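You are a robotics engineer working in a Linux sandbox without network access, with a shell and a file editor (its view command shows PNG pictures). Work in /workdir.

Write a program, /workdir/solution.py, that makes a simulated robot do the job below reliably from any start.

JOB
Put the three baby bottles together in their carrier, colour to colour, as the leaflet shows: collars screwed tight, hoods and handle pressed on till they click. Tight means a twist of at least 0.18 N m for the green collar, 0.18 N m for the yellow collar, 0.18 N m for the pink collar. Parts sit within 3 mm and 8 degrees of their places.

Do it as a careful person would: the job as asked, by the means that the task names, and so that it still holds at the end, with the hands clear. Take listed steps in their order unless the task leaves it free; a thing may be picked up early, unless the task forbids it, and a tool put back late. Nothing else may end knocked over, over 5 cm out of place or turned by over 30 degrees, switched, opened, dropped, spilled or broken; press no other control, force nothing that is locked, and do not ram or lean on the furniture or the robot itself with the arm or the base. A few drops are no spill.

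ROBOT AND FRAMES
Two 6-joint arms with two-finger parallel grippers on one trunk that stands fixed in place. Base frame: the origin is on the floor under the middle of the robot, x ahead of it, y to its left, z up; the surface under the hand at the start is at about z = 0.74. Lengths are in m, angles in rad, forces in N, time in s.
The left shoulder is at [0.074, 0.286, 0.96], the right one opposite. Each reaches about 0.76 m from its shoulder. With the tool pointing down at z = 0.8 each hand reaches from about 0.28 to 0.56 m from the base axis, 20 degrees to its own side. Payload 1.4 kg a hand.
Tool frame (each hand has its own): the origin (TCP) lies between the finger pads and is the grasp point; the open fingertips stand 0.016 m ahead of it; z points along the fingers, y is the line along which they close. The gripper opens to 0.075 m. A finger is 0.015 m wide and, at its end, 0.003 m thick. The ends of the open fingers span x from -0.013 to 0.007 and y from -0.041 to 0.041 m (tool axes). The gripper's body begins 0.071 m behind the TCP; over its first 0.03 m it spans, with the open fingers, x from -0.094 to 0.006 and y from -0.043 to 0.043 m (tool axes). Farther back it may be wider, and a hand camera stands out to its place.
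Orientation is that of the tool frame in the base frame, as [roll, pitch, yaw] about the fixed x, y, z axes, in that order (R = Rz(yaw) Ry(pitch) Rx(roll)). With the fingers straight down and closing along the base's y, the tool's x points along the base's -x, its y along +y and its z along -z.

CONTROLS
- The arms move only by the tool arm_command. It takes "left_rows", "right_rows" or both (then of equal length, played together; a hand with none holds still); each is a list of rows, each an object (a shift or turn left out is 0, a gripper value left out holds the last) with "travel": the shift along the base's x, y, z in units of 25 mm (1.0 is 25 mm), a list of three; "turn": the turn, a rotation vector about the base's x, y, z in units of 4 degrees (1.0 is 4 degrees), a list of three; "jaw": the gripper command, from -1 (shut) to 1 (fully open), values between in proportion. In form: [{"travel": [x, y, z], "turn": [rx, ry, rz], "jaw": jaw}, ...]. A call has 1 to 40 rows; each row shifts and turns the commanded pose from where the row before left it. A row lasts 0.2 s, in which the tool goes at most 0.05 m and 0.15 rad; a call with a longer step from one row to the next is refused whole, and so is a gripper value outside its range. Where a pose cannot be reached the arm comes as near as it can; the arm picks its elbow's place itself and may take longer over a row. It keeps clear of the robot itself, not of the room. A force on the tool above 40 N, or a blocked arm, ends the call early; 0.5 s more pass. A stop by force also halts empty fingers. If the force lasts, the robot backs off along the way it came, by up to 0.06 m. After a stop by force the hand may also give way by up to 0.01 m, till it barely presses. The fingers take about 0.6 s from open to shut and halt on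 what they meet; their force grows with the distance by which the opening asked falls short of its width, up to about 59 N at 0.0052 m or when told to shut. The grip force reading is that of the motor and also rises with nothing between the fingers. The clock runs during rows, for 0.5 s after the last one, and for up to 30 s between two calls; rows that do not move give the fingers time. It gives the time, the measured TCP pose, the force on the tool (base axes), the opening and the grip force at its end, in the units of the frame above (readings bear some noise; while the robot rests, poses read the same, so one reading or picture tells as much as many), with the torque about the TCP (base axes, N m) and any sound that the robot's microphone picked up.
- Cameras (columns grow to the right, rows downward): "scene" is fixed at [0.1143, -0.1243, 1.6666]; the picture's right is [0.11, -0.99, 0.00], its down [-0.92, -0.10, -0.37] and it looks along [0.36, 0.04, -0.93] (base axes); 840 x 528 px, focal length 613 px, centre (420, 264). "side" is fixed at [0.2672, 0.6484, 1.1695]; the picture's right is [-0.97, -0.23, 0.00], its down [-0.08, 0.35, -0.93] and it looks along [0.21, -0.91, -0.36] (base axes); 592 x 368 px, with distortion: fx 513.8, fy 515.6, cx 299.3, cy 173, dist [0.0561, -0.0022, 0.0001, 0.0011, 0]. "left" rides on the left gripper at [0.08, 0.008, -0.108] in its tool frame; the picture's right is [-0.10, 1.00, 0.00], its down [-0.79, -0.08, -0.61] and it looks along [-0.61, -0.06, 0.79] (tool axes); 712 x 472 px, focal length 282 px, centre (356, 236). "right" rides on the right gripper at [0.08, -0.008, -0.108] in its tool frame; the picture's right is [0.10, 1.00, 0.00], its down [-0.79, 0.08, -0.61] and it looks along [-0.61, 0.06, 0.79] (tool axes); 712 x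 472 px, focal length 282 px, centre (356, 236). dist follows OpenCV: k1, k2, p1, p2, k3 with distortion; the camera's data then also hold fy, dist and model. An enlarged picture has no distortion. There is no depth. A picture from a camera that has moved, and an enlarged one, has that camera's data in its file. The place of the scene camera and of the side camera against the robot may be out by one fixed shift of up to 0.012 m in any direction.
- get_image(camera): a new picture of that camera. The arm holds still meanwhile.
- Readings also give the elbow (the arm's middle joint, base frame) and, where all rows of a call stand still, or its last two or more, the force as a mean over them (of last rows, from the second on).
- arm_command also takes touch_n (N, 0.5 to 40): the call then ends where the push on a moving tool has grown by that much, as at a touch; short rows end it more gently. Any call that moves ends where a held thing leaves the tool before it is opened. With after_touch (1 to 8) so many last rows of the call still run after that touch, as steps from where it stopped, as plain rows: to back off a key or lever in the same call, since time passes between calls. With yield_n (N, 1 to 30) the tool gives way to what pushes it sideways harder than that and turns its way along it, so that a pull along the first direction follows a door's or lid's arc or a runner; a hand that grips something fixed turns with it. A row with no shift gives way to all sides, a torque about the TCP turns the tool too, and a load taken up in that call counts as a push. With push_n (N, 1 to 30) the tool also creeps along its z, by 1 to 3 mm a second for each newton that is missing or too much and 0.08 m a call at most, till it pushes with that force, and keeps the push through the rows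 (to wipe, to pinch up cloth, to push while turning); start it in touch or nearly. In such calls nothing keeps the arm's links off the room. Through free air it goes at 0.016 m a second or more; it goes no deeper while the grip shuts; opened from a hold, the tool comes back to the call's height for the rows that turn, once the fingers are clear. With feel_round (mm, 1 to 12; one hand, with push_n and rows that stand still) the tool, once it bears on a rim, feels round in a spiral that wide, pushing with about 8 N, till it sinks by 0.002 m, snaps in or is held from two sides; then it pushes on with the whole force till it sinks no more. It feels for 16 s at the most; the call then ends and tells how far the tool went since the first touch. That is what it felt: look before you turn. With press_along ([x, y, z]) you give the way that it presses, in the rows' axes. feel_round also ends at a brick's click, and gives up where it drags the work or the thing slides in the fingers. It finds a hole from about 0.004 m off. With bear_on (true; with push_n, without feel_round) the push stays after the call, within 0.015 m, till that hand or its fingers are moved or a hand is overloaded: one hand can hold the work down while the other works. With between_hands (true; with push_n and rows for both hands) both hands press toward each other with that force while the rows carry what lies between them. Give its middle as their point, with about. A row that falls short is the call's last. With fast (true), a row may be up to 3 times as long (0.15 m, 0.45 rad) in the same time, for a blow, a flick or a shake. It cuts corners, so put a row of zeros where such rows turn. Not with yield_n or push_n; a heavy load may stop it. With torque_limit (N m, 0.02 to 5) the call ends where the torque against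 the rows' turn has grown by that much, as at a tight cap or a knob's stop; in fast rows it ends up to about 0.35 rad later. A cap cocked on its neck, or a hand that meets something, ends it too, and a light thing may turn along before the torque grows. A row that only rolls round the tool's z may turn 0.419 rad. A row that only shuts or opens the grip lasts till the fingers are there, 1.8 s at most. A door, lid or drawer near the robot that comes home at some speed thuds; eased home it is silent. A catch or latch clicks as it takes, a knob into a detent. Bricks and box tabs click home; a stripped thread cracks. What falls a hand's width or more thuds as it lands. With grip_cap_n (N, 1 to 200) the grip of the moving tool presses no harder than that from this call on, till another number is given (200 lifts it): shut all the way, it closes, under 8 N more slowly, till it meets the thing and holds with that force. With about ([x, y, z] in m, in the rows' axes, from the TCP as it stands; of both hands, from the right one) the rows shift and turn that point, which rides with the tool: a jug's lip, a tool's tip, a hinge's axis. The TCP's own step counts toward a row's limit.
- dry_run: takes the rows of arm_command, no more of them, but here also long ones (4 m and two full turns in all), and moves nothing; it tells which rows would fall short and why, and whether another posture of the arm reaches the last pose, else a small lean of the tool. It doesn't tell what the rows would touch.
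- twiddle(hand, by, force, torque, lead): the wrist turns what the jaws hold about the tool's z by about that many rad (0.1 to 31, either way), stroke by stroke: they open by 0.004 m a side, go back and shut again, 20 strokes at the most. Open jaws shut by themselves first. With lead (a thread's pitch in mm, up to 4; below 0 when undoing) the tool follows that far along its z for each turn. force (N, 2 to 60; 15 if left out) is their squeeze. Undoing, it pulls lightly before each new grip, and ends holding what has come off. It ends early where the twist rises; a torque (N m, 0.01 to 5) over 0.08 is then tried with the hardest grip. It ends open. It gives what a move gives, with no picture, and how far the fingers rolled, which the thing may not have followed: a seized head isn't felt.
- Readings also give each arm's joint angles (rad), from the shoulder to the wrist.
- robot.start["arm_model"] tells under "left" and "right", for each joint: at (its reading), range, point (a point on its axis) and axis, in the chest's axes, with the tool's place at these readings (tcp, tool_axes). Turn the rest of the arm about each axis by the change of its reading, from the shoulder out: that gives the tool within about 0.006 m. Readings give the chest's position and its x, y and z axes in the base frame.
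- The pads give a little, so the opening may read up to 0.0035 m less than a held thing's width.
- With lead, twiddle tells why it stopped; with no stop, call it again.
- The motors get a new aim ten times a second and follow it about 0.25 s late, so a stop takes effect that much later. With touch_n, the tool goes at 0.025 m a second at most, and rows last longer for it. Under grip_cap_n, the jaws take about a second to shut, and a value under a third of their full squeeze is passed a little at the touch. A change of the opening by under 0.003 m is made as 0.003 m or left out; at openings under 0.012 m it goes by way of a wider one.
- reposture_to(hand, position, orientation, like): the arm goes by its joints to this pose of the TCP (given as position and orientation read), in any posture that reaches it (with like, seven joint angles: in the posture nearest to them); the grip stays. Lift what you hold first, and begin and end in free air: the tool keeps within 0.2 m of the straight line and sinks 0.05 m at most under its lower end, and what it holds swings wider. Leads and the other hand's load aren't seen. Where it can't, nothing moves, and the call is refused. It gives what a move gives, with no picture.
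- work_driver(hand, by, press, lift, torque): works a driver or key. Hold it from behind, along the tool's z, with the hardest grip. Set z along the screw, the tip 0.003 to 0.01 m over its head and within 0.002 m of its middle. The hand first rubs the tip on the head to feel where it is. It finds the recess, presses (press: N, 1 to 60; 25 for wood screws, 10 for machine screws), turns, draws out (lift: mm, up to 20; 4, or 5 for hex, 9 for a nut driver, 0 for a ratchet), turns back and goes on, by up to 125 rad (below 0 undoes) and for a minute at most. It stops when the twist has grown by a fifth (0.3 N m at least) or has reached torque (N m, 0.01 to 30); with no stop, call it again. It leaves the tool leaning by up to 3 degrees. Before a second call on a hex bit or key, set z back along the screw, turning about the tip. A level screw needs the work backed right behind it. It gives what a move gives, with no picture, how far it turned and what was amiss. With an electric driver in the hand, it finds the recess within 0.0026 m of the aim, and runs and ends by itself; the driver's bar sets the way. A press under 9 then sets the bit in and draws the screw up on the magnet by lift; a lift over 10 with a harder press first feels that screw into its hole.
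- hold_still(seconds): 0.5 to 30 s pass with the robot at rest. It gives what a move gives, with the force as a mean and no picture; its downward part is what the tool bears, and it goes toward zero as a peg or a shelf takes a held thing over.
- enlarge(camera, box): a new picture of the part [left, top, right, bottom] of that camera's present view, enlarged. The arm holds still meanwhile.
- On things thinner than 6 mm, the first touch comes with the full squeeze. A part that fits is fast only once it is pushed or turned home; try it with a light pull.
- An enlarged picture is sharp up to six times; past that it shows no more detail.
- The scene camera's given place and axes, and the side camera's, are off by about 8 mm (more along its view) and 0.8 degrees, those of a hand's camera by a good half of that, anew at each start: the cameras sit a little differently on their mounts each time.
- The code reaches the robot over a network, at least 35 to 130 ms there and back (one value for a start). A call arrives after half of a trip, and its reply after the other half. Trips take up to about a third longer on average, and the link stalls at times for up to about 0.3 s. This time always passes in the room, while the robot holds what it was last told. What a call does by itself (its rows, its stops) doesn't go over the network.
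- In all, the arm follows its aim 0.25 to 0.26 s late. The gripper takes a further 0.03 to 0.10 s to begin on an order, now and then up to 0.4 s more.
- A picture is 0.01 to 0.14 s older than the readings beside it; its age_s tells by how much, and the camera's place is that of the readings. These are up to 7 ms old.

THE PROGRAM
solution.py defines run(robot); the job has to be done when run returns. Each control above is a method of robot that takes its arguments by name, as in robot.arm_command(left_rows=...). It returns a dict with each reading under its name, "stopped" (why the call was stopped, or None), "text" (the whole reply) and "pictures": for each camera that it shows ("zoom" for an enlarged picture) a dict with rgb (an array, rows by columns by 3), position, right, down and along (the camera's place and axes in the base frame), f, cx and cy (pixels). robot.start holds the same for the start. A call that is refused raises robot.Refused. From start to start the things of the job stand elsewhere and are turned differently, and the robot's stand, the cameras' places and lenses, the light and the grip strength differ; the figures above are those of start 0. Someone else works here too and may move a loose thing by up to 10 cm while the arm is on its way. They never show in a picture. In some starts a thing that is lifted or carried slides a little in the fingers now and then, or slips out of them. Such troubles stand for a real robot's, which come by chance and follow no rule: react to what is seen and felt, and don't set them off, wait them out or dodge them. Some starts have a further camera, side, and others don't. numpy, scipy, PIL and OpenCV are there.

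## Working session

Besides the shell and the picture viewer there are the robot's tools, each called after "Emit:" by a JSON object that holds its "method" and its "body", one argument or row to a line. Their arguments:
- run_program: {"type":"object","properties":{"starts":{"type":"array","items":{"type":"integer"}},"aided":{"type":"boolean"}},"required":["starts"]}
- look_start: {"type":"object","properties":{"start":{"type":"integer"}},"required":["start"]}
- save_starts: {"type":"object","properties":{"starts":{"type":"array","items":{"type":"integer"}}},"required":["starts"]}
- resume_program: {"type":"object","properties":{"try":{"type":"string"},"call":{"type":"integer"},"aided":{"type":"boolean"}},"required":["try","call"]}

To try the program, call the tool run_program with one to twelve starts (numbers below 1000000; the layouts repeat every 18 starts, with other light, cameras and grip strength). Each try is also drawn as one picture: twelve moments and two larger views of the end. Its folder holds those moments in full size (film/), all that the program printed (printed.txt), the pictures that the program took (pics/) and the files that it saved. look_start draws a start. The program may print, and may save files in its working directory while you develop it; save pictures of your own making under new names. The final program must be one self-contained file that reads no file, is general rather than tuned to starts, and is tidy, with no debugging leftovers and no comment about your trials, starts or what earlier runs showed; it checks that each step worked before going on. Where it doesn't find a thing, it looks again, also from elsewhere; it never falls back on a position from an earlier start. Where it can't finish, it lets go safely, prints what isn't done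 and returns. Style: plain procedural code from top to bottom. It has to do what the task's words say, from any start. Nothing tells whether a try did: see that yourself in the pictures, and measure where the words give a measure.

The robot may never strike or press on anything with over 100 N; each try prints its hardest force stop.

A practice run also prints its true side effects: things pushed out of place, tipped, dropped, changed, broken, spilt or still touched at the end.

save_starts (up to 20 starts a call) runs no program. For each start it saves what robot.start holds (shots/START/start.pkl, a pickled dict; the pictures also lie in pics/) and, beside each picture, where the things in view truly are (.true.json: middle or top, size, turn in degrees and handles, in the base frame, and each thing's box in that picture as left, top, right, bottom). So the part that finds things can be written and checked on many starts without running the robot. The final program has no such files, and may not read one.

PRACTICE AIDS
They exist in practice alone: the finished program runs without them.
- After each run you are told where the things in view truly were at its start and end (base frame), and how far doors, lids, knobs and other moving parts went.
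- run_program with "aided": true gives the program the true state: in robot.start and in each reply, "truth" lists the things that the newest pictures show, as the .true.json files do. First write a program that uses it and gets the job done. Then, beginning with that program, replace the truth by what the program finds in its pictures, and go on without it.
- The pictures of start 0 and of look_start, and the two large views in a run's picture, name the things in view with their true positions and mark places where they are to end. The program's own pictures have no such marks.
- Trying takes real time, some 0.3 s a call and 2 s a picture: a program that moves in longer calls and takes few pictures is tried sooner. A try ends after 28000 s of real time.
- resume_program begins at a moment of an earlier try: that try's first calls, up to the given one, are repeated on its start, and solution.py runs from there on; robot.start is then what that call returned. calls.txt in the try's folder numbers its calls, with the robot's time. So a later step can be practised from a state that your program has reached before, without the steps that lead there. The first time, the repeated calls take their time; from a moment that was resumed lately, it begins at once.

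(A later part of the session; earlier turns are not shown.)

```bash
cd /workdir; cat src/e_room.py src/f_find.py
```

```text
from d_motion import *
# ---------------------------------------------------------------- room for the hands

AMPLE = 0.05                                     # no gap needs to be wider
PLATE_HALF = np.array([0.115, 0.0525, PLATE])
WORK_HALF_WIDTH = 0.6


def block(xs, ys, zs):
    return np.array(list(itertools.product(xs, ys, zs))) * MM


def skin(corners, spacing):
    """Points spread over the skin of a convex body."""
    points = []
    for a, b, c in corners[ConvexHull(corners).simplices]:
        count = int(2 * max(np.linalg.norm([a - b, b - c, c - a], axis=1)) / spacing) + 1
        points += [a + (b - a) * i / count + (c - a) * j / count for i in range(count + 1) for j in range(count + 1 - i)]
    points = np.r_[corners, points]
    return points[np.union1d(np.unique(np.floor(points / spacing), axis=0, return_index=True)[1], np.arange(len(corners)))]


FINGER = np.concatenate([skin(slab_corners(i), spacing * MM) for i, spacing in enumerate((6, 9, 14, 18))])
BODY = np.concatenate([skin(block((-94, 7), (-46, 46), (-66, -101)), 20 * MM),      # palm
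                       skin(block((-76, -12), (-32, 32), (-101, -140)), 30 * MM),   # motor
                       skin(block((-96, 8), (-48, 48), (-140, -215)), 34 * MM),     # wrist
                       skin(block((-12, 72), (-12, 12), (-116, -132)), 20 * MM),    # camera's stalk
                       skin(block((70, 106), (-23, 23), (-101, -137)), 16 * MM)])   # camera


def hand_points(width):
    finger = FINGER + [0, width / 2, 0]
    return np.r_[BODY, finger, finger * [1, -1, 1]]


def part_points(part):
    """Points over a part's skin, in its own frame."""
    circle = np.array([level(angle) for angle in np.arange(0, 360, 30) * DEG] + [np.zeros(3)])
    points = []
    for name, _, foot in part['pieces']:
        shape = SHAPES[name]
        for i in np.linspace(0, len(shape['radii']) - 1, int(shape['height'] / 0.008) + 2).astype(int):
            points.append(foot + shape['radii'][i] * circle + shape['heights'][i] * UP)
    if part['kind'] == 'carrier':
        points.append(block((-1, 1), (-1, 1), (0, 1)) / MM * PLATE_HALF)
    return np.concatenate(points)


def body_of(hand, width=None):
    """Points over a hand and what it holds, in the tool's frame."""
    loads = [apply(inverse(tool_pose(hand)) @ part_pose(part), part_points(part)) for part in job['parts'] if part['holder'] == hand]
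    return np.concatenate([hand_points(opening(hand) if width is None else width)] + loads)


def forearm_points(hand, poses):
    joints = posture(hand, poses)['points']
    spine = np.r_[np.linspace(joints[:, 2], joints[:, 3], 7), joints[None, :, 4]].transpose(1, 0, 2)
    return (spine[:, :, None] + 0.05 * np.r_[np.eye(3), -np.eye(3)]).reshape(len(poses), -1, 3)


def room_for(hand, leave_out=(), alone=False, later=False):
    """What stands in a hand's way: alone, as if the other arm had gone; later, as if the carrier were full."""
    standing = [part for part in job['parts'] if part['holder'] is None and part not in leave_out]
    pieces = [piece for piece in solids(all_frames()) if piece[0] in standing]
    if later:
        pieces += [(part, SHAPES[kind], colour, foot + ON_BOTTLE.get(kind, 0) * UP, UP)
                   for part, shape, colour, foot, _ in pieces if shape is SHAPES['ring'] for kind in ('bottle', 'hood')]
    T = tool_pose(OTHER[hand])
    arm = np.r_[apply(T, body_of(OTHER[hand])), forearm_points(OTHER[hand], T[None])[0]]
    return {'hand': hand, 'pieces': pieces, 'arm': None if alone else cKDTree(arm),
            'plates': [inverse(part_pose(part)) for part in standing if part['kind'] == 'carrier']}


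def gap_to_parts(room, points):
    """How far each point is from the parts."""
    flat = points.reshape(-1, 3)
    gap = np.full(len(flat), AMPLE)
    low = np.flatnonzero(flat[:, 2] < TABLE + 0.24)
    x, y, z = flat[low].T.copy()
    for _, shape, _, foot, axis in room['pieces']:
        middle = foot + axis * shape['height'] / 2
        size = abs(axis) * shape['height'] / 2 + shape['radius'] * np.sqrt(1.001 - axis ** 2) + AMPLE
        near = low[(abs(x - middle[0]) < size[0]) & (abs(y - middle[1]) < size[1]) & (z < middle[2] + size[2])]
        height = (flat[near] - foot) @ axis
        aside = np.linalg.norm(flat[near] - foot - np.outer(height, axis), axis=1) - np.interp(height, shape['heights'], shape['bulk'])
        gap[near] = np.minimum(gap[near], np.maximum(aside, abs(height - shape['height'] / 2) - shape['height'] / 2))
    for plate in room['plates']:
        near = low[z < TABLE + AMPLE]
        gap[near] = np.minimum(gap[near], (abs(apply(plate, flat[near])) - PLATE_HALF).max(1))
    return gap.reshape(points.shape[:-1])


def survey_poses(room, poses, body):
    """For each tool pose: its gap to the parts and the other arm, and how much of it is low down beyond the kit's patch."""
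    points = spread(poses, body)
    gap = gap_to_parts(room, points).min(1)
    trunk_front = 0.1 + 0.062 * ramp(points[..., 2], 1.04, 0.96)
    gap = np.min([gap, (points[..., 0] - trunk_front).min(1), WORK_HALF_WIDTH - abs(points[..., 1]).max(1),
                  points[:, :len(BODY), 2].min(1) - TABLE], axis=0)
    if room['arm']:
        own = np.concatenate([points[:, ::3], forearm_points(room['hand'], poses)], 1)
        gap = np.minimum(gap, room['arm'].query(own, distance_upper_bound=AMPLE + 0.025)[0].min(1) - 0.025)
    outside = (points[:, ::2, :2] @ job['patch'][:, :2].T + job['patch'][:, 2]).max(-1)
    return gap, (ramp(outside, 0.005, 0.04) * ramp(points[:, ::2, 2] - TABLE, 0.26, 0.03) ** 2).mean(1)


def mark_patch():
    """Notes the patch of table that the kit covers; beyond it other things stand."""
    points = np.concatenate([apply(part_pose(part), part_points(part))[::7, :2] for part in job['parts']]).astype(np.float32)
    job['patch'] = ConvexHull(cv2.approxPolyDP(cv2.convexHull(points * 1000), 5, True)[:, 0] * MM).equations
from e_room import *
# ---------------------------------------------------------------- finding parts in a picture

TABLE_AREA = np.array([(0.17, -0.48), (0.8, 0.48)])


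def rest_poses(part, slope):
    """The poses in which a part's axis leans by this slope and its lowest point is at height 0."""
    R, count = rot([0, slope, 0]), 1 + int((16 + SHAPES[part['kind']]['height'] / 0.005) * np.sin(slope))
    return [pose(-(part_points(part) @ R[2]).min() * UP, rot(UP * 2 * np.pi * i / count) @ R) for i in range(count)]


def tinted_spots(view, tint, radius, height, area):
    """The points at a height over an area that have some of the tint round them in the picture."""
    if ('near', tint) not in view:
        view['near', tint] = cv2.resize(colour_map(view, tint), None, fx=0.25, fy=0.25, interpolation=cv2.INTER_AREA)
    spots = np.stack(np.meshgrid(*(np.arange(low, high, 2.5 * MM) for low, high in area.T), [height]), -1)[:, :, 0]
    pixels, depth = project(view, spots)
    around = pixels[:, :, None] + (0.8 * radius * view['f'] / np.maximum(depth, 0.02))[..., None, None] * np.r_[[[0, 0]], np.eye(2), -np.eye(2)]
    return spots[in_picture(view, pixels, depth) & (sample(view['near', tint], around / 4).mean(-1) > 0.12)]


def outline_scores(view, tint, edge, shifts):
    """How well an outline bounds the tint when it is shifted by each of these."""
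    scale = view['f'] / project(view, edge['points'][0])[1]
    normals = edge_normals(view, edge)[1] * max(1.5, 2 * MM * scale)
    spots = project(view, edge['points'] + shifts[:, None])[0]
    inside, outside = (sample(colour_map(view, tint), spots + sign * normals) for sign in (-1, 1))
    contrast = np.linalg.norm(sample(view['rgb'], spots - normals) - sample(view['rgb'], spots + normals), axis=2)
    border = np.where(edge['bore'], 1, 1 - (0.2 if tint == 'white' else 0.7) * outside)
    return (inside * border * ramp(contrast, 0.02, 0.1)).mean(1)


def scan(view, kind, tint, rests, area):
    """Slides the outline of a shape, resting in ways that are equally high, over an area. Gives the best places as (score, pose)."""
    shape, found = SHAPES[kind], []
    spots = tinted_spots(view, tint, shape['radius'], TABLE + apply(rests[0], UP * shape['height'] / 2)[2], area)
    cells = np.floor(spots / 0.07) @ [1, 100, 0]
    for cell, rest in itertools.product(np.unique(cells), rests):
        half = rest[:3, 2] * shape['height'] / 2
        feet = spots[cells == cell] - half
        if shape['height'] > 0.1:
            feet = feet[sample(view['near', tint], project(view, feet[:, None] + np.outer((0.3, 0.6, 1.4), half))[0] / 4).mean(1) > 0.25]
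        if len(feet):
            centre = feet.mean(0)
            edge = outline(shape, centre, rest[:3, 2], view['T'][:3, 3], (shape['radius'] + shape['height'] / 3) / 8)
            feet = feet[np.argsort(-outline_scores(view, tint, only(edge, slice(0, None, 4)), feet - centre))[:30]]
            scores = outline_scores(view, tint, edge, feet - centre)
            found.append((scores.max(), pose(feet[scores.argmax()], rest[:3, :3])))
    return sorted((each for each in found if each[0] > 0.3), key=lambda each: -each[0])


def middle_of(part, T=None):
    return apply(part_pose(part) if T is None else T, UP * SHAPES[part['pieces'][0][0]]['height'] / 2)


def overlaps(part, T):
    """Whether a part at T would stand where another one is."""
    middle = middle_of(part, T)
    for other, shape, _, foot, axis in solids(all_frames()) if part['kind'] != 'carrier' else []:
        along = np.clip((middle - foot) @ axis, 0, shape['height'])
        if other is not part and np.linalg.norm(middle - foot - along * axis) < 0.6 * shape['radius'] + 0.6 * SHAPES[part['pieces'][0][0]]['radius']:
            return True
    return False


def tint_share(view, part):
    """How much of the part's expected area has its tint."""
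    T, shares = part_pose(part), []
    frames = all_frames()
    for tint, edge in visible_edges(view, part, frames, solids(frames)):
        pixels, normals = edge_normals(view, moved(edge, T))
        shares += list(sample(colour_map(view, tint), (pixels - 2 * normals)[:, None])[:, 0])
    return np.mean(shares) if shares else 0.0


def shows(part):
    """Whether the last picture bore the part out."""
    return part['fit'] > 0.5 and part['seen'] >= 12


def try_place(view, part, T, fallen, reaches=None, keep=True):
    """How well a part at about T fits the picture; 0 if it doesn't. If it has fallen, height and lean may be off too."""
    x, P, local = job['x'].copy(), job['P'].copy(), part['local']
    put_at(part, T, np.zeros(6))
    upright = adjoint(inverse(T) @ pose(middle_of(part, T)))
    doubt = [0.015, 0.015, 0.006, 0.15, 0.15, 0.15] if fallen else [0.04, 0.04, 0.0003, 0.003, 0.003, 0.2]
    job['P'][part['slot'], part['slot']] = upright @ np.diag(np.square(doubt)) @ upright.T
    job['parts'].append(part)
    observe(view, [part], reaches)
    fit = part['fit'] * (part['fit'] > (0.62 if part['colour'] == 'white' else 0.73) and part['seen'] >= 20 and tint_share(view, part) > 0.45)
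    if not (fit and keep):
        job['parts'].pop()
        job.update(x=x, P=P)
        part.update(local=local, fit=0.0)
    return fit


def carrier_places(view):
    """Poses of the carrier that two of its rings suggest."""
    rings = {tint: scan(view, 'ring', tint, [pose(UP * PLATE)], TABLE_AREA)[:3] for tint in COLOURS}
    found = []
    for first, second in (('green', 'pink'), ('green', 'yellow'), ('yellow', 'pink')):
        for (score_a, A), (score_b, B) in itertools.product(rings[first], rings[second]):
            span = B[:3, 3] - A[:3, 3]
            if abs(np.linalg.norm(span) / np.linalg.norm(RING_AT[second] - RING_AT[first]) - 1) < 0.1:
                R = rot(UP * np.arctan2(span[1], span[0]))
                found.append(((score_a + score_b) / 2, pose((A + B)[:3, 3] / 2 - R @ (RING_AT[first] + RING_AT[second]) / 2, R)))
    return sorted(found, key=lambda place: -place[0])


def missing():
    return [part for part in job['kit'] if part not in job['parts']]


def carried_over(T, middle, before, after):
    """Where a resting part lies that the camera saw at T, now that the camera's own place is known better."""
    eye, ray = after[:3, 3], after[:3, :3] @ before[:3, :3].T @ (middle - before[:3, 3])
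    return pose(eye + ray * (middle[2] - eye[2]) / ray[2] - middle) @ T


def places_for(view, part, fallen, area):
    """Where the picture suggests that a part rests, best first, as (score, pose)."""
    if part['kind'] == 'carrier':
        return carrier_places(view)
    places = []
    for slope in np.arange(0, 181 if fallen else 1, 15) * DEG:
        places += scan(view, *part['pieces'][0][:2], rest_poses(part, slope), area)
    mistaken = [spot for name, spot in job['mistaken'] if name == part['name']]
    places = sorted(places, key=lambda place: -place[0])[:200]
    return [(score, T) for score, T in places if all(np.linalg.norm(middle_of(part, T) - spot) > 0.025 for spot in mistaken)]


def find(view, wanted, least=0.5, fallen=False, area=TABLE_AREA):
    """Seeks parts whose places aren't known; with fallen, in any way that they can lie or lean."""
    view['T'] = before = camera_frame(view['camera'])[0]
    offers, reaches = [], (12, 8, 5, 3) if fallen else (5, 3)
    for part in {part['name']: part for part in wanted}.values():
        places = (place for place in places_for(view, part, fallen, area) if place[0] > least and not overlaps(part, place[1]))
        for score, T in itertools.islice(places, 16):
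            offers.append((try_place(view, part, T, fallen, reaches, keep=False) if fallen else score, part['name'], T))
    for score, name, T in sorted(offers, key=lambda offer: -offer[0]):
        part = next((part for part in wanted if part['name'] == name and part not in job['parts']), None)
        if part and score:
            T = carried_over(T, middle_of(part, T), before, camera_frame(view['camera'])[0])
            if not overlaps(part, T):
                try_place(view, part, T, fallen, reaches)
                dev('tried', name, score, T[:3, 3], T[2, 2], part in job['parts'], quiet=True)  # DEV


def review(view):
    """Follows loose parts that aren't where the picture should show them. True if any has moved."""
    any_moved = False
    for part in [part for part in job['parts'] if part['loose'] and not part['holder'] and part['seen'] >= 20 and part['fit'] < 0.45]:
        before = part_pose(part)
        job['parts'].remove(part)
        find(view, [part], 0.6, area=before[:2, 3] + np.array([[-0.13], [0.13]]))
        if part not in job['parts']:
            job['parts'].append(part)
        elif np.linalg.norm((part_pose(part) - before)[:3, 3]) > 0.004:
            dev('MOVED', part['name'], before[:3, 3], part_pose(part)[:3, 3], view=view)  # DEV
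            any_moved = True
            for rider in [rider for rider in job['parts'] if part['kind'] == 'carrier' and not rider['loose']]:
                put_at(rider, part_pose(part) @ inverse(before) @ part_pose(rider), [0.003, 0.003, 0.0003, 0.003, 0.003, 0])
    return any_moved


def look(camera, middle=None, reach=None):
    view = take_picture(camera) if middle is None else close_up(camera, middle, reach)
    observe(view, job['parts'])
    dev(view=view, quiet=True, keep=any(part['holder'] for part in job['parts']))  # DEV
    return view


def pivot_of(part):
    """The point of its axis about which a part may tip: between the fingers, or else its foot."""
    return apply(inverse(part_pose(part)), tool_pose(part['holder'])[:3, 3]) * UP if part['holder'] else np.zeros(3)


def ways_off(part):
    """How far a part that doesn't fit a picture may have shifted and turned, from little to much."""
    if part['kind'] == 'carrier':
        return [[0.001, 0.001, 0, 0, 0, 0.01], [0.008, 0.008, 0, 0, 0, 0.06]]
    if part['holder'] or part['loose']:
        return [[0.004, 0.004, 0.004, 0.18, 0.18, 0]]
    return [[0.001, 0.001, 0, 0.01, 0.01, 0], [0.008, 0.008, 0, 0.01, 0.01, 0]]


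def look_at(parts, cameras, middle, reach):
    """Looks with each camera in turn. True if each of the parts was made out."""
    shown = []
    for camera in cameras:
        view = look(camera, middle, reach)
        for part in parts:
            for sigmas in ways_off(part):
                if part['seen'] >= 30 and part['fit'] < 0.68:
                    refit(view, part, sigmas, pivot_of(part))
                    dev('  refit', part['name'], part['fit'], view=view, quiet=True)  # DEV
        shown += [part for part in parts if shows(part)]
    return all(part in shown for part in parts)


def list_kit():
    kinds = [('carrier', 'white'), ('handle', 'white')] + [('vent', 'blue'), ('teat', 'amber')] * 3
    kinds += itertools.product(('bottle', 'collar', 'hood'), COLOURS)
    job['kit'] = [add_part(kind, colour, np.eye(4), np.zeros(6)) for kind, colour in kinds]
    job.update(patch=np.array([[0.0, 0.0, 1.0]]), mistaken=[], tight=set())


def the(kind, colour=None):
    return next(part for part in job['kit'] if part['kind'] == kind and colour in (None, part['colour']))
```

```bash
cd /workdir; cat src/g_plan.py
```

```text
from f_find import *
# ---------------------------------------------------------------- choosing routes

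def swing(hand, A, B):
    """Poses from A to B with every joint turning evenly."""
    a, b = posture(hand, np.array([A, B]))['angles']
    return tool_at(hand, np.linspace(a, b, int((abs(b - a) * [1, 1, 1, 0.6, 0.6, 0.4]).max() / 0.04) + 2))


def way_cost(room, poses, body, least):
    """The length of a way, with a surcharge where it is tight."""
    gap, exposed = survey_poses(room, poses, body)
    if gap.min() < least:
        return np.inf
    steps = np.linalg.norm(np.diff(spread(poses, np.array([[0, 0, 0], [0, 0, -0.2], [0.1, 0, -0.1]])), axis=0), axis=2).max(1)
    return steps @ (1 + 25 * ramp(gap, 0.045, 0) ** 2 + 30 * exposed)[1:]


def ways_up(room, T, body):
    """Straight ways from a pose into more open space, as (cost, poses)."""
    hand = room['hand']
    least = min(survey_poses(room, T[None], body)[0][0] - 0.003, 0.01)
    slack = min(reach_slack(hand, T[None])[0], 0.002)
    ways = [(0.0, T[None])]
    for rise, back in itertools.product((0, 0.03, 0.06, 0.1, 0.14, 0.18, 0.24), (0, 0.02, 0.07, 0.14)):
        top = pose(rise * UP - back * level(heading(hand, T[:3, 3]))) @ T
        poses = between(T, top, np.linspace(0, 1, int(np.hypot(rise, back) / 0.016) + 2))
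        if rise + back and reach_slack(hand, poses).min() > slack - 0.001:
            ways.append((way_cost(room, poses, body, least), poses))
    return [way for way in ways if np.isfinite(way[0])]


def paced(room, poses, body):
    """Thins out the poses of a way, one for each row, so that the hand goes faster the more room it has."""
    pace = np.clip(0.9 * survey_poses(room, poses, body)[0][1:], 0.012, 0.043)
    rows = np.cumsum(np.maximum(np.linalg.norm(np.diff(poses[:, :3, 3], axis=0), axis=1) / pace,
                                np.linalg.norm(rotvec(poses[1:, :3, :3] @ poses[:-1, :3, :3].transpose(0, 2, 1)), axis=1) / pace / 3))
    if not len(rows):
        return poses
    marks = np.interp(np.linspace(0, rows[-1], int(rows[-1]) + 2)[1:], np.r_[0, rows], np.arange(len(poses)))
    return np.array([between(poses[int(mark)], poses[int(np.ceil(mark))], [mark % 1])[0] for mark in marks])


def route(hand, goal, body):
    """Poses that take a hand to the goal clear of everything, or None."""
    room, start = room_for(hand), tool_pose(hand)
    least = min(survey_poses(room, np.array([start, goal]), body)[0].min() - 0.003, 0.01)
    if survey_poses(room, goal[None], body)[0][0] < 0.001 or reach_slack(hand, goal[None])[0] < -0.003:
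        return None
    perch = hand_at(hand, (heading(hand, start[:3, 3]) + heading(hand, goal[:3, 3])) / 2, 0.42, 1.15, 55 * DEG)
    choices = []
    for (up_cost, up), (down_cost, down) in itertools.product(ways_up(room, start, body), ways_up(room, goal, body)):
        for stops in ([up[-1], down[-1]], [up[-1], perch, down[-1]]):
            length = np.linalg.norm(np.diff(np.array(stops)[:, :3, 3], axis=0), axis=1).sum()
            choices.append((up_cost + down_cost, length, up, stops, down))
    best_cost, best = np.inf, None
    for number, (cost, length, up, stops, down) in enumerate(sorted(choices, key=lambda choice: choice[0] + choice[1])):
        if cost + length > best_cost - 0.1 or (number > 60 and best is not None):
            break
        across = np.concatenate([swing(hand, A, B) for A, B in zip(stops, stops[1:])])
        if survey_poses(room, across[::5], body)[0].min() > least:
            cost += way_cost(room, across, body, least)
            if cost < best_cost:
                best_cost, best = cost, (up, across, down[::-1])
    job['route'] = (number, best_cost)  # DEV
    return best and np.concatenate([paced(room, leg, body) for leg in best if len(leg) > 1])


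def hand_at(hand, angle, distance, height, tilt):
    """A tool pose in line with the arm."""
    return pose(arm_base(hand) * [1, 1, 0] + distance * level(angle) + height * UP, leaning(angle, tilt))


def rest_pose(hand):
    return hand_at(hand, 42 * DEG * SIDE[hand], 0.25, 1.02, 10 * DEG)


# ---------------------------------------------------------------- choosing grips

TILTS = np.arange(15, 73, 3) * DEG
TURNS = np.arange(-70, 71, 10) * DEG
FINGERTIP = np.array([6.5, 0, 16.5]) * MM   # the lowest corner of a leaning finger


def make_grips(rows):
    """From the fingertips' height above the part's foot in mm, the squeeze in N and the opening that is read in mm."""
    return {kind: {'tip': tip * MM, 'force': force, 'width': width * MM, 'open': min(2 * SHAPES[kind]['radius'] + 0.018, 0.075),
                   'along': 0.0, 'tilts': TILTS} for kind, (tip, force, width) in rows.items()}


GRIPS = make_grips({'bottle': (62, 20, 46), 'vent': (6, 12, 33), 'teat': (6.5, 5, 20), 'collar': (2.5, 25, 43.7),
                    'hood': (3, 15, 42), 'handle': (160, 35, 28.5)})
# these reach farther and into tighter places, but only do for moving a part on the table
HIGH_GRIPS = make_grips({'bottle': (78, 20, 46), 'vent': (13.8, 12, 15.5), 'teat': (24, 5, 8), 'collar': (11, 25, 39),
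                         'hood': (28, 10, 36), 'handle': (120, 35, 13)})
LYING_GRIP_AT = {'bottle': 58 * MM, 'vent': 9 * MM, 'teat': 8 * MM, 'collar': 6 * MM, 'hood': 12 * MM, 'handle': 125 * MM}


def upright(part):
    return part_pose(part)[2, 2] > 0.85


def lying(part):
    return abs(part_pose(part)[2, 2]) <= 0.85


def heights(part):
    return apply(part_pose(part), part_points(part))[:, 2]


def grips_for(part):
    kind = part['kind']
    if upright(part):
        return [GRIPS[kind], HIGH_GRIPS[kind]]
    along = LYING_GRIP_AT[kind]
    middle = apply(part_pose(part), along * UP)[2]
    width = HIGH_GRIPS[kind]['width'] if kind == 'handle' else GRIPS[kind]['width']
    return [dict(GRIPS[kind], along=along, tip=max(heights(part).min() + 0.004 - middle, -0.013), width=width, tilts=np.arange(-36, 55, 6) * DEG)]


def grip_point(part, grip):
    """The point from which a grip's height counts."""
    T = part_pose(part)
    return apply(T, grip['along'] * UP) + (T[:3, 2] - UP) * grip['tip'] * upright(part)


def headroom(part, grip):
    """How far the fingers must rise from a grip to be clear above the part."""
    return heights(part).max() - grip_point(part, grip)[2] - grip['tip'] + 0.012


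def grasp_pose(point, grip, yaw, tilt):
    """The tool pose that takes a part with its grip point here."""
    R = leaning(yaw, tilt)
    depth, rise = max(-2.5, 6 - 11.5 * np.cos(tilt)) * MM, max(0, -11.5 * np.sin(tilt)) * MM
    return pose(point + (grip['tip'] + rise) * UP + depth * level(yaw) - R @ FINGERTIP, R)


def turns_for(hand, part):
    """The turns from the arm's heading at which the fingers can close on a part."""
    if not lying(part):
        return TURNS
    T = part_pose(part)
    return (np.arctan2(T[1, 2], T[0, 2]) - heading(hand, T[:3, 3]) + [0, np.pi]) % (2 * np.pi) - np.pi


def pose_costs(room, poses, body, lift, margin=0.003):
    """How awkward each tool pose is; it must be clear of everything and within reach, also when raised by lift."""
    slack, high = (reach_slack(room['hand'], raised(poses, height)) for height in (0, lift))
    slack = np.minimum(slack, reach_slack(room['hand'], raised(poses, min(lift, 0.05))))
    costs, fit = np.full(len(poses), np.inf), slack > margin - 0.001
    if fit.any():
        gap, exposed = survey_poses(room, poses[fit], body)
        tight = 0.012 / np.maximum(gap, MM) + 0.008 / np.maximum(slack[fit], MM)
        costs[fit] = np.where(gap > margin, tight + 20 * exposed + 3 * (high[fit] < 0.004), np.inf)
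    return costs


def grasp_costs(room, point, grip, lift, turns=TURNS):
    """The cost of gripping at a place for each tilt (rows) and each turn from the arm's heading (columns)."""
    poses = np.array([grasp_pose(point, grip, heading(room['hand'], point) + turn, tilt) for tilt in grip['tilts'] for turn in turns])
    costs = pose_costs(room, poses, hand_points(grip['open']), lift).reshape(-1, len(turns))
    return costs + 2 * (grip['tilts'][:, None] - 30 * DEG) ** 2 + 0.5 * turns ** 2


def taking_costs(part, grip, leave_out=(), later=False):
    """The costs of taking a part with either hand, raised near grips that have already failed where it is."""
    point, costs = grip_point(part, grip), {}
    for hand in HANDS:
        turns = turns_for(hand, part)
        costs[hand] = grasp_costs(room_for(hand, [part, *leave_out], True, later), point, grip, headroom(part, grip) + 0.013, turns)
        for balk in part['balks']:
            if balk['hand'] == hand and np.linalg.norm(balk['place'] - middle_of(part)) < 0.02:
                costs[hand] += 1 + 4 * np.exp(-((grip['tilts'][:, None] - balk['tilt']) / 0.2) ** 2 - ((turns - balk['turn']) / 0.4) ** 2)
    return costs


def can_take(part, leave_out=(), later=False):
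    return any(np.isfinite(costs).any() for grip in grips_for(part) for costs in taking_costs(part, grip, leave_out, later).values())


def seat_point(seat):
    return apply(part_pose(seat['base']), seat['at'])


def room_at(seat, hand):
    return room_for(hand, [seat['base']] if seat['base']['kind'] != 'carrier' else [], True)


def placing_costs(seat, grip):
    return {hand: grasp_costs(room_at(seat, hand), seat_point(seat), grip, seat['lift']) for hand in HANDS}


def best_carry(taking, placing):
    """The cheapest hand and tilt for both ends of a carry, with the turn for taking."""
    options = [{'cost': taking[hand][i].min() + placing[hand][i].min(), 'hand': hand, 'tilt': tilt, 'turn': TURNS[taking[hand][i].argmin()]}
               for hand in HANDS for i, tilt in enumerate(TILTS)]
    return min(options, key=lambda option: option['cost'])


def longest_stroke(collar, bottle):
    """The hand, tilt and two turns between which a collar on its bottle can be twisted farthest."""
    options = []
    for hand, costs in taking_costs(collar, GRIPS['collar'], [bottle]).items():
        for i, first, last in itertools.product(range(len(TILTS)), range(len(TURNS)), range(len(TURNS))):
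            if 0 < first - last <= 9:
                options.append({'cost': costs[i, last:first + 1].max() - 3 * (TURNS[first] - TURNS[last]), 'hand': hand,
                                'tilt': TILTS[i], 'turn': TURNS[first], 'span': TURNS[first] - TURNS[last]})
    return min(options, key=lambda option: option['cost'])


def upright_tilt(local):
    """The tool's tilt at which a part that it holds at this local pose stands upright."""
    return np.arctan2(-local[0, 2], -local[2, 2])


def hold_pose(local, foot, yaw):
    """The tool pose that stands a part, held at this local pose, upright with its foot here."""
    R = leaning(yaw, upright_tilt(local))
    R = turn_onto(R @ local[:3, 2], UP) @ R
    return pose(foot - R @ local[:3, 3], R)


def in_hand(part):
    return inverse(tool_pose(part['holder'])) @ part_pose(part)


def holding_costs(part, grip, seat, yaws):
    """How awkward it is to stand a held part on its seat with the hand coming from each of these headings."""
    poses = np.array([hold_pose(in_hand(part), seat_point(seat), yaw) for yaw in yaws])
    return pose_costs(room_at(seat, part['holder']), poses, hand_points(grip['open']), seat['lift'], 0.0005)


def best_yaw(part, grip, seat):
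    yaws = heading(part['holder'], seat_point(seat)) + TURNS
    return yaws[(holding_costs(part, grip, seat, yaws) + 0.5 * TURNS ** 2).argmin()]


def free_spots(part, avoid):
    """Free places on the table, away from a point, from which both hands can take a part later on, as (cost, place)."""
    rooms, grip = [room_for(hand, [part], True, True) for hand in HANDS], GRIPS[part['kind']]
    grid = np.array(list(itertools.product(np.arange(0.26, 0.6, 0.02), np.arange(-0.3, 0.31, 0.02), [TABLE])))
    gap = gap_to_parts(rooms[0], grid + 0.005 * UP)
    inside = -(grid[:, :2] @ job['patch'][:, :2].T + job['patch'][:, 2]).max(1)
    rank = np.linalg.norm(grid[:, :2] - [0.38, 0], axis=1) - 10 * gap
    free = (gap > SHAPES[part['kind']]['radius'] + 0.012) & (inside > 0.02) & (np.linalg.norm((grid - avoid)[:, :2], axis=1) > 0.1)
    spots = []
    for spot in grid[free][np.argsort(rank[free])]:
        if len(spots) < 16 and all(np.linalg.norm(spot - other) > 0.035 for _, other in spots):
            spots.append((sum(np.minimum(grasp_costs(room, spot, grip, 0.05).min(1), 8).mean() for room in rooms), spot))
    return spots


def best_set_down(hand, part, local, spots):
    """Where and how to set a held part down, as upright as the hand can hold it: (cost, tool pose, place)."""
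    points, ideal, shape = apply(local, part_points(part)), upright_tilt(local), SHAPES[part['kind']]
    limits = np.array([(-90, 90), (-42, 66), (-36, 57), (-30, 51), (-24, 45), (-15, 36)]) * DEG
    options = []
    for (cost, spot), turn, lean in itertools.product(spots, np.arange(-100, 101, 20) * DEG, np.unique(np.clip(ideal, *limits.T)) - ideal):
        yaw = heading(hand, spot) + turn
        T = turn_about(spot, lean * np.cross(level(yaw), UP)) @ hold_pose(local, spot, yaw)
        T = raised(T, TABLE - min(apply(T, points)[:, 2].min(), apply(T, FINGER)[:, 2].min() - 0.001))
        options.append((cost + 0.5 * turn ** 2 + 8 * abs(lean) * shape['height'] / shape['radius'], T, spot))
    if not options:
        return np.inf, None, None
    body = np.r_[hand_points(GRIPS[part['kind']]['open']), points[::3]]
    costs = pose_costs(room_for(hand, [part], True), np.array([T for _, T, _ in options]), body, 0.04) + [cost for cost, _, _ in options]
    return (costs.min(),) + options[costs.argmin()][1:]


def best_shift(part, spots):
    """The cheapest way to take a part and stand it on one of the spots."""
    options = [{'cost': np.inf}]
    for grip in grips_for(part):
        for hand, costs in taking_costs(part, grip).items():
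            point, turns = grip_point(part, grip), turns_for(hand, part)
            for i, j in np.argwhere(np.isfinite(costs)):
                if lying(part) or j == costs[i].argmin():
                    local = inverse(grasp_pose(point, grip, heading(hand, point) + turns[j], grip['tilts'][i])) @ part_pose(part)
                    options.append({'cost': costs[i, j] + best_set_down(hand, part, local, spots)[0] + 2 * (grip is HIGH_GRIPS[part['kind']]),
                                    'hand': hand, 'grip': grip, 'tilt': grip['tilts'][i], 'turn': turns[j]})
    return min(options, key=lambda option: option['cost'])


def best_lookout(hand, parts, middle):
    """A pose from which an idle hand's camera sees the parts well, and from the side of the working hand's."""
    poses = []
    for turn, tilt, distance in itertools.product(np.arange(-45, 46, 15) * DEG, (3 * DEG, 18 * DEG, 33 * DEG), (0.13, 0.19, 0.27)):
        R = leaning(heading(hand, middle) + turn, tilt)
        poses.append(pose(middle - distance * R @ job['mount'][hand]['T'][:3, 2], R))
    poses = np.array(poses)
    poses = poses[reach_slack(hand, poses) > 0.01]
    frames, mount = all_frames(), job['mount'][hand]
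    pieces, ahead = solids(frames), unit((middle - camera_frame(OTHER[hand])[0][:3, 3]) * [1, 1, 0])
    options = []
    for T, gap, exposed in zip(poses, *survey_poses(room_for(hand), poses, hand_points(0.075))):
        if gap > 0.02:
            view = dict(mount, T=T @ mount['T'], rgb=np.zeros(tuple(mount['size'][::-1]) + (0,)))
            ray = middle - view['T'][:3, 3]
            counts = [sum(len(edge['points']) for _, edge in visible_edges(view, part, dict(frames, **{hand: (T, frames[hand][1])}), pieces))
                      for part in parts]
            aside = np.linalg.norm(np.cross(unit(ray), ahead))
            options.append((np.log(np.add(counts, 2)).mean() + aside + 10 * gap - 20 * exposed, T))
    return [T for _, T in sorted(options, key=lambda option: -option[0])[:3]]


# For each kind of part, in mm: how far above its seat it first meets its base, passes over it, and should be able to go;
# the gap at which it is lined up, how much of the joint a close look takes in, and how far it may seem beside and above its place
SEATS = {'bottle': (20, 20, 60, 4, 65, 4, 9), 'handle': (18, 18, 180, 3, 80, 2.5, 4), 'vent': (11, 11, 50, 2.4, 45, 1.5, 2.8),
         'teat': (4, 4, 45, 2.4, 45, 0.9, 2.8), 'collar': (9.1, 42, 70, 2.4, 50, 1.6, 2.8), 'hood': (7.5, 38, 70, 2.4, 55, 2, 2.8)}


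def make_seat(kind, base, colour=None):
    """Where a part of this kind belongs on its base."""
    at = ON_BOTTLE[kind] * UP if kind in ON_BOTTLE else RING_AT.get(colour, PEG_AT)
    return dict(zip(('meets', 'clears', 'lift', 'gap', 'sight', 'play', 'proud'), np.array(SEATS[kind]) * MM), base=base, at=at)
```

```bash
cd /workdir; cat src/h_hands.py
```

```text
from g_plan import *
# ---------------------------------------------------------------- taking, carrying and letting go

def travel(hand, goal, width=None):
    """Takes a hand to the goal by a clear route, and on the way its jaws to a width. True if it got there."""
    way = route(hand, goal, body_of(hand, max(width or 0, opening(hand))))
    dev('travel' if way is not None else 'NO ROUTE', hand, goal[:3, 3], job.get('route'), None if way is None else len(way))  # DEV
    if way is None or move(hand, way, 0.045, jaw=None if width is None else jaw_for(width)):
        return False
    return distance_to(hand, goal) < 0.015


def lift(hand, height):
    return move(hand, [raised(tool_pose(hand), height)], 0.01)


def rest(hand):
    """Takes a hand out of the way."""
    for _ in range(3):
        if np.linalg.norm((tool_pose(hand) - rest_pose(hand))[:3, 3]) < 0.04 or travel(hand, rest_pose(hand), 0.075):
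            return
        lift(hand, 0.04)
    raise RuntimeError(f'the {hand} hand finds no way back')


def watch(hand, parts, middle):
    """Brings an idle hand's camera to bear on the parts."""
    return any(travel(hand, T, 0.075) for T in best_lookout(hand, parts, middle))


def holds(hand, grip):
    return opening(hand) > 0.6 * grip['width'] and job['reply'][hand + '_gripper_force'] > 1


def sight_of(part):
    """How much a picture must take in to show a part with some room round it."""
    return 0.025 + 0.6 * SHAPES[part['kind']]['height']


def forget(part):
    """The part isn't where it was thought to be, and has to be found again."""
    dev('FORGET', part['name'], part_pose(part)[:3, 3])  # DEV
    pass_to(part, None)
    part['loose'] = True
    job['parts'].remove(part)


def balk(part, carry):
    """Notes a grip that has failed."""
    dev('BALK', part['name'], carry['hand'], part['fit'], job['reply']['stopped'])  # DEV
    part['balks'].append(dict(carry, place=middle_of(part)))


def reach_round(part, grip, carry):
    """Brings the open fingers round a part. False if that has to be planned anew."""
    hand, above = carry['hand'], headroom(part, grip)

    def goal(height):
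        point, turns = grip_point(part, grip), turns_for(hand, part)
        return raised(grasp_pose(point, grip, heading(hand, point) + turns[abs(turns - carry['turn']).argmin()], carry['tilt']), height)

    rest(OTHER[hand])
    if not travel(hand, goal(above + 0.013), grip['open']):
        balk(part, carry)
        return False
    if review(look(hand)):
        return False
    if not shows(part) and not look_at([part], [hand], middle_of(part), sight_of(part)):
        watch(OTHER[hand], [part], middle_of(part))
        if not look_at([part], [OTHER[hand]], middle_of(part), sight_of(part)):
            part['guesses'] = [part_pose(part)]
            forget(part)
            return False
    if not move(hand, [goal(above), goal(0.006)], 0.01) and look_at([part], [hand], grip_point(part, grip) + grip['tip'] * UP, 0.06):
        settle(hand, goal(0), 0.0015)
        dev('at', part['name'], hand, 'tilt %.0f turn %.0f' % (carry['tilt'] / DEG, carry['turn'] / DEG), 'miss', (goal(0) - tool_pose(hand))[:3, 3] * 1e3, '%.2f' % part['fit'])  # DEV
        if distance_to(hand, goal(0)) < 0.004:
            return True
    balk(part, carry)
    lift(hand, above)
    return False


def see_held(part, cameras):
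    """Finds how a part sits in the fingers, however it may have slid. False if it isn't there."""
    for slide in (0.001, 0.004, 0.01):
        loosen(part, [slide] * 3 + [20 * slide] * 2 + [0])
        if look_at([part], cameras, middle_of(part), sight_of(part)):
            return True
    return False


def lift_clear(part):
    """Lifts a held part straight up till it is clear of what it stood on or in."""
    room, points = room_for(part['holder']), apply(part_pose(part), part_points(part))
    clear = (height for height in np.arange(0.03, 0.08, 0.01) if gap_to_parts(room, points + height * UP).min() > 0.008)
    return lift(part['holder'], next(clear, 0.03))


def take(part, grip, carry):
    """Picks a part up. True if it is then in the fingers."""
    hand = carry['hand']
    if not reach_round(part, grip, carry):
        return False
    start, place, widest = tool_pose(hand), part_pose(part), grip['width'] + 0.006 if upright(part) else 0.075
    set_jaws(hand, 0, grip_cap_n=grip['force'])
    if not holds(hand, grip) or opening(hand) > widest:
        balk(part, carry)
    else:
        loosen(part, [0.0015, 0.0015, 0.0003, 0.02, 0.02, 0])
        pass_to(part, hand)
        if not lift_clear(part) and holds(hand, grip) and see_held(part, [hand]):
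            dev('held', in_hand(part)[:3, 3] * 1e3, part_pose(part)[:2, 2] / DEG, opening(hand), '%.2f' % part['fit'])  # DEV
            return True
        if holds(hand, grip):
            move(hand, [raised(start, 0.002)], 0.006)
    dev('NOT HELD', part['name'], opening(hand), job['reply'][hand + '_gripper_force'], part['fit'])  # DEV
    let_go(hand, part, grip)
    lift(hand, 0.04)
    part['guesses'] = [place]
    forget(part)
    return False


def let_go(hand, part, grip):
    pass_to(part, None)
    set_jaws(hand, min(max(opening(hand), grip['width']) + 0.014, grip['open']))


def set_down(part, grip, spots):
    """Stands a held part on a free spot of the table, to be found again there or wherever it has slipped to."""
    hand = part['holder']
    while spots and holds(hand, grip):
        cost, goal, spot = best_set_down(hand, part, in_hand(part), spots)
        dev('set down', cost, spot)  # DEV
        spots = [other for other in spots if other[1] is not spot] if np.isfinite(cost) else []
        if np.isfinite(cost) and travel(hand, raised(goal, 0.03)) and holds(hand, grip):
            see_held(part, [hand])
            creep(hand, raised(best_set_down(hand, part, in_hand(part), [(0, spot)])[1], 0.001))
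            part['guesses'] = [pose(spot)]
            break
    else:
        if holds(hand, grip):
            move(hand, [raised(tool_pose(hand), TABLE - heights(part).min())], 0.005, touch_n=8)
    let_go(hand, part, grip)
    lift(hand, np.clip(heights(part).max() - tool_pose(hand)[2, 3] + 0.04, 0.04, 0.1))
    forget(part)


def off_seat(part, seat):
    """How far a part is beside its seat, how far above it, and how much it leans."""
    T = part_pose(part)
    miss = T[:3, 3] - seat_point(seat)
    return np.linalg.norm(miss[:2]), miss[2], np.arccos(min(T[2, 2], 1))


def look_at_seat(part, seat, reach):
    """Looks at a part and its base from two sides."""
    middle = part_pose(part)[:3, 3] + 0.005 * UP
    return look_at([part, seat['base']], HANDS, middle, reach)


def over_seat(part, seat, height):
    """The tool pose that holds a part upright at this height over its seat."""
    return hold_pose(in_hand(part), seat_point(seat) + height * UP, seat['yaw'])


def has_room(part, grip, seat):
    """Whether the hand can stand a part on its seat as it now sits in the fingers."""
    if not np.isfinite(holding_costs(part, grip, seat, [seat['yaw']])[0]): dev('NO ROOM', part['name'], upright_tilt(in_hand(part)) / DEG)  # DEV
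    return np.isfinite(holding_costs(part, grip, seat, [seat['yaw']])[0])


def bring_over(part, grip, seat):
    """Carries a held part to just over its seat, and has the other hand watch. False if that doesn't work out."""
    hand = part['holder']
    for _ in range(3):
        seat['yaw'] = best_yaw(part, grip, seat)
        if not has_room(part, grip, seat):
            return False
        arrived = travel(hand, over_seat(part, seat, seat['clears'] + 0.018))
        if not holds(hand, grip):
            dev('LOST', part['name'], part_pose(part)[:3, 3])  # DEV
            return False
        if arrived:
            watch(OTHER[hand], [part, seat['base']], seat_point(seat) + seat['meets'] * UP)
            loosen(seat['base'], [0.001, 0.001, 0, 0, 0, 0.01 * (seat['base']['kind'] == 'carrier')])
            loosen(part, [0.001] * 3 + [0.02, 0.02, 0])
            if look_at_seat(part, seat, 0.09) and has_room(part, grip, seat):
                return True
        dev('NOT OVER', arrived, part['fit'], seat['base']['fit'])  # DEV
        if not see_held(part, [hand]):
            return False
        if any(review(look(camera)) for camera in HANDS) or not arrived or not has_room(part, grip, seat):
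            rest(OTHER[hand])
    return False


def line_up(part, grip, seat, tolerance):
    """Brings a held part right over its seat, all but touching. True when it is there."""
    hand = part['holder']
    aside, above, _ = off_seat(part, seat)
    if aside > 0.003:
        settle(hand, over_seat(part, seat, above), 0.003, 2)
    for attempt in range(8):
        if not has_room(part, grip, seat):
            return False
        home_in(hand, over_seat(part, seat, seat['meets'] + seat['gap']), in_hand(part)[:3, 3])
        if not holds(hand, grip):
            dev('LOST', part['name'], part_pose(part)[:3, 3])  # DEV
            return False
        loosen(part, [0.0002] * 3 + [0.004, 0.004, 0])
        loosen(seat['base'], [0.0003, 0.0003, 0, 0, 0, 0])
        dev('  pre', (part_pose(part)[:3, 3] - seat_point(seat) - seat['meets'] * UP) * 1e3, quiet=True)  # DEV
        seen = look_at_seat(part, seat, seat['sight'])
        aside, above, lean = off_seat(part, seat)
        dev('  off', (part_pose(part)[:3, 3] - seat_point(seat) - seat['meets'] * UP) * 1e3, '%.1f' % (lean / DEG), seen, '%.2f %.2f' % (part['fit'], seat['base']['fit']))  # DEV
        if seen and aside < tolerance * (1 + attempt / 8) and above - seat['meets'] < seat['gap'] + 0.002 and lean < 3 * DEG:
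            return True
        if not seen and not see_held(part, HANDS):
            return False
    return False


def sits(part, seat):
    """Looks whether a part that was let go sits properly on its seat."""
    part['guesses'] = [pose(seat_point(seat) + height * UP) for height in (0, seat['meets'])]
    for doubt in (1, 3):
        put_at(part, pose(seat_point(seat)), doubt * np.array([0.0015, 0.0015, 0.003, 0.05, 0.05, 0]))
        if look_at_seat(part, seat, seat['sight']):
            aside, above, lean = off_seat(part, seat)
            good = aside < seat['play'] and abs(above) < seat['proud'] and lean < 5 * DEG
            dev('sits' if good else 'ASKEW', part['name'], '%.1f %.1f %.1f' % (aside * 1e3, above * 1e3, lean / DEG), '%.2f' % part['fit'], truth=part)  # DEV
            return good
    forget(part)
    return False


def drop_on(part, grip, seat):
    """Lets a light part fall the last bit onto its seat. True if it then sits there."""
    if not line_up(part, grip, seat, 0.00055):
        return False
    let_go(part['holder'], part, grip)
    return sits(part, seat)


def lower_into(part, grip, seat, height):
    """Lowers a held part into or onto its seat, to this height above it. True if it got there."""
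    hand = part['holder']
    for _ in range(4):
        if not line_up(part, grip, seat, 0.0009):
            return False
        move(hand, [over_seat(part, seat, height)], 0.004)
        loosen(part, [0.001] * 3 + [0.02, 0.02, 0])
        loosen(seat['base'], [0.001, 0.001, 0, 0, 0, 0.01])
        look_at_seat(part, seat, seat['sight'])
        above = off_seat(part, seat)[1]
        dev('lowered', '%.1f' % (above * 1e3), job['reply'][hand + '_ft_force'])  # DEV
        if above < height + 0.005 and holds(hand, grip):
            return True
        lift(hand, seat['meets'] + seat['gap'] - above + 0.004)
    return False
```

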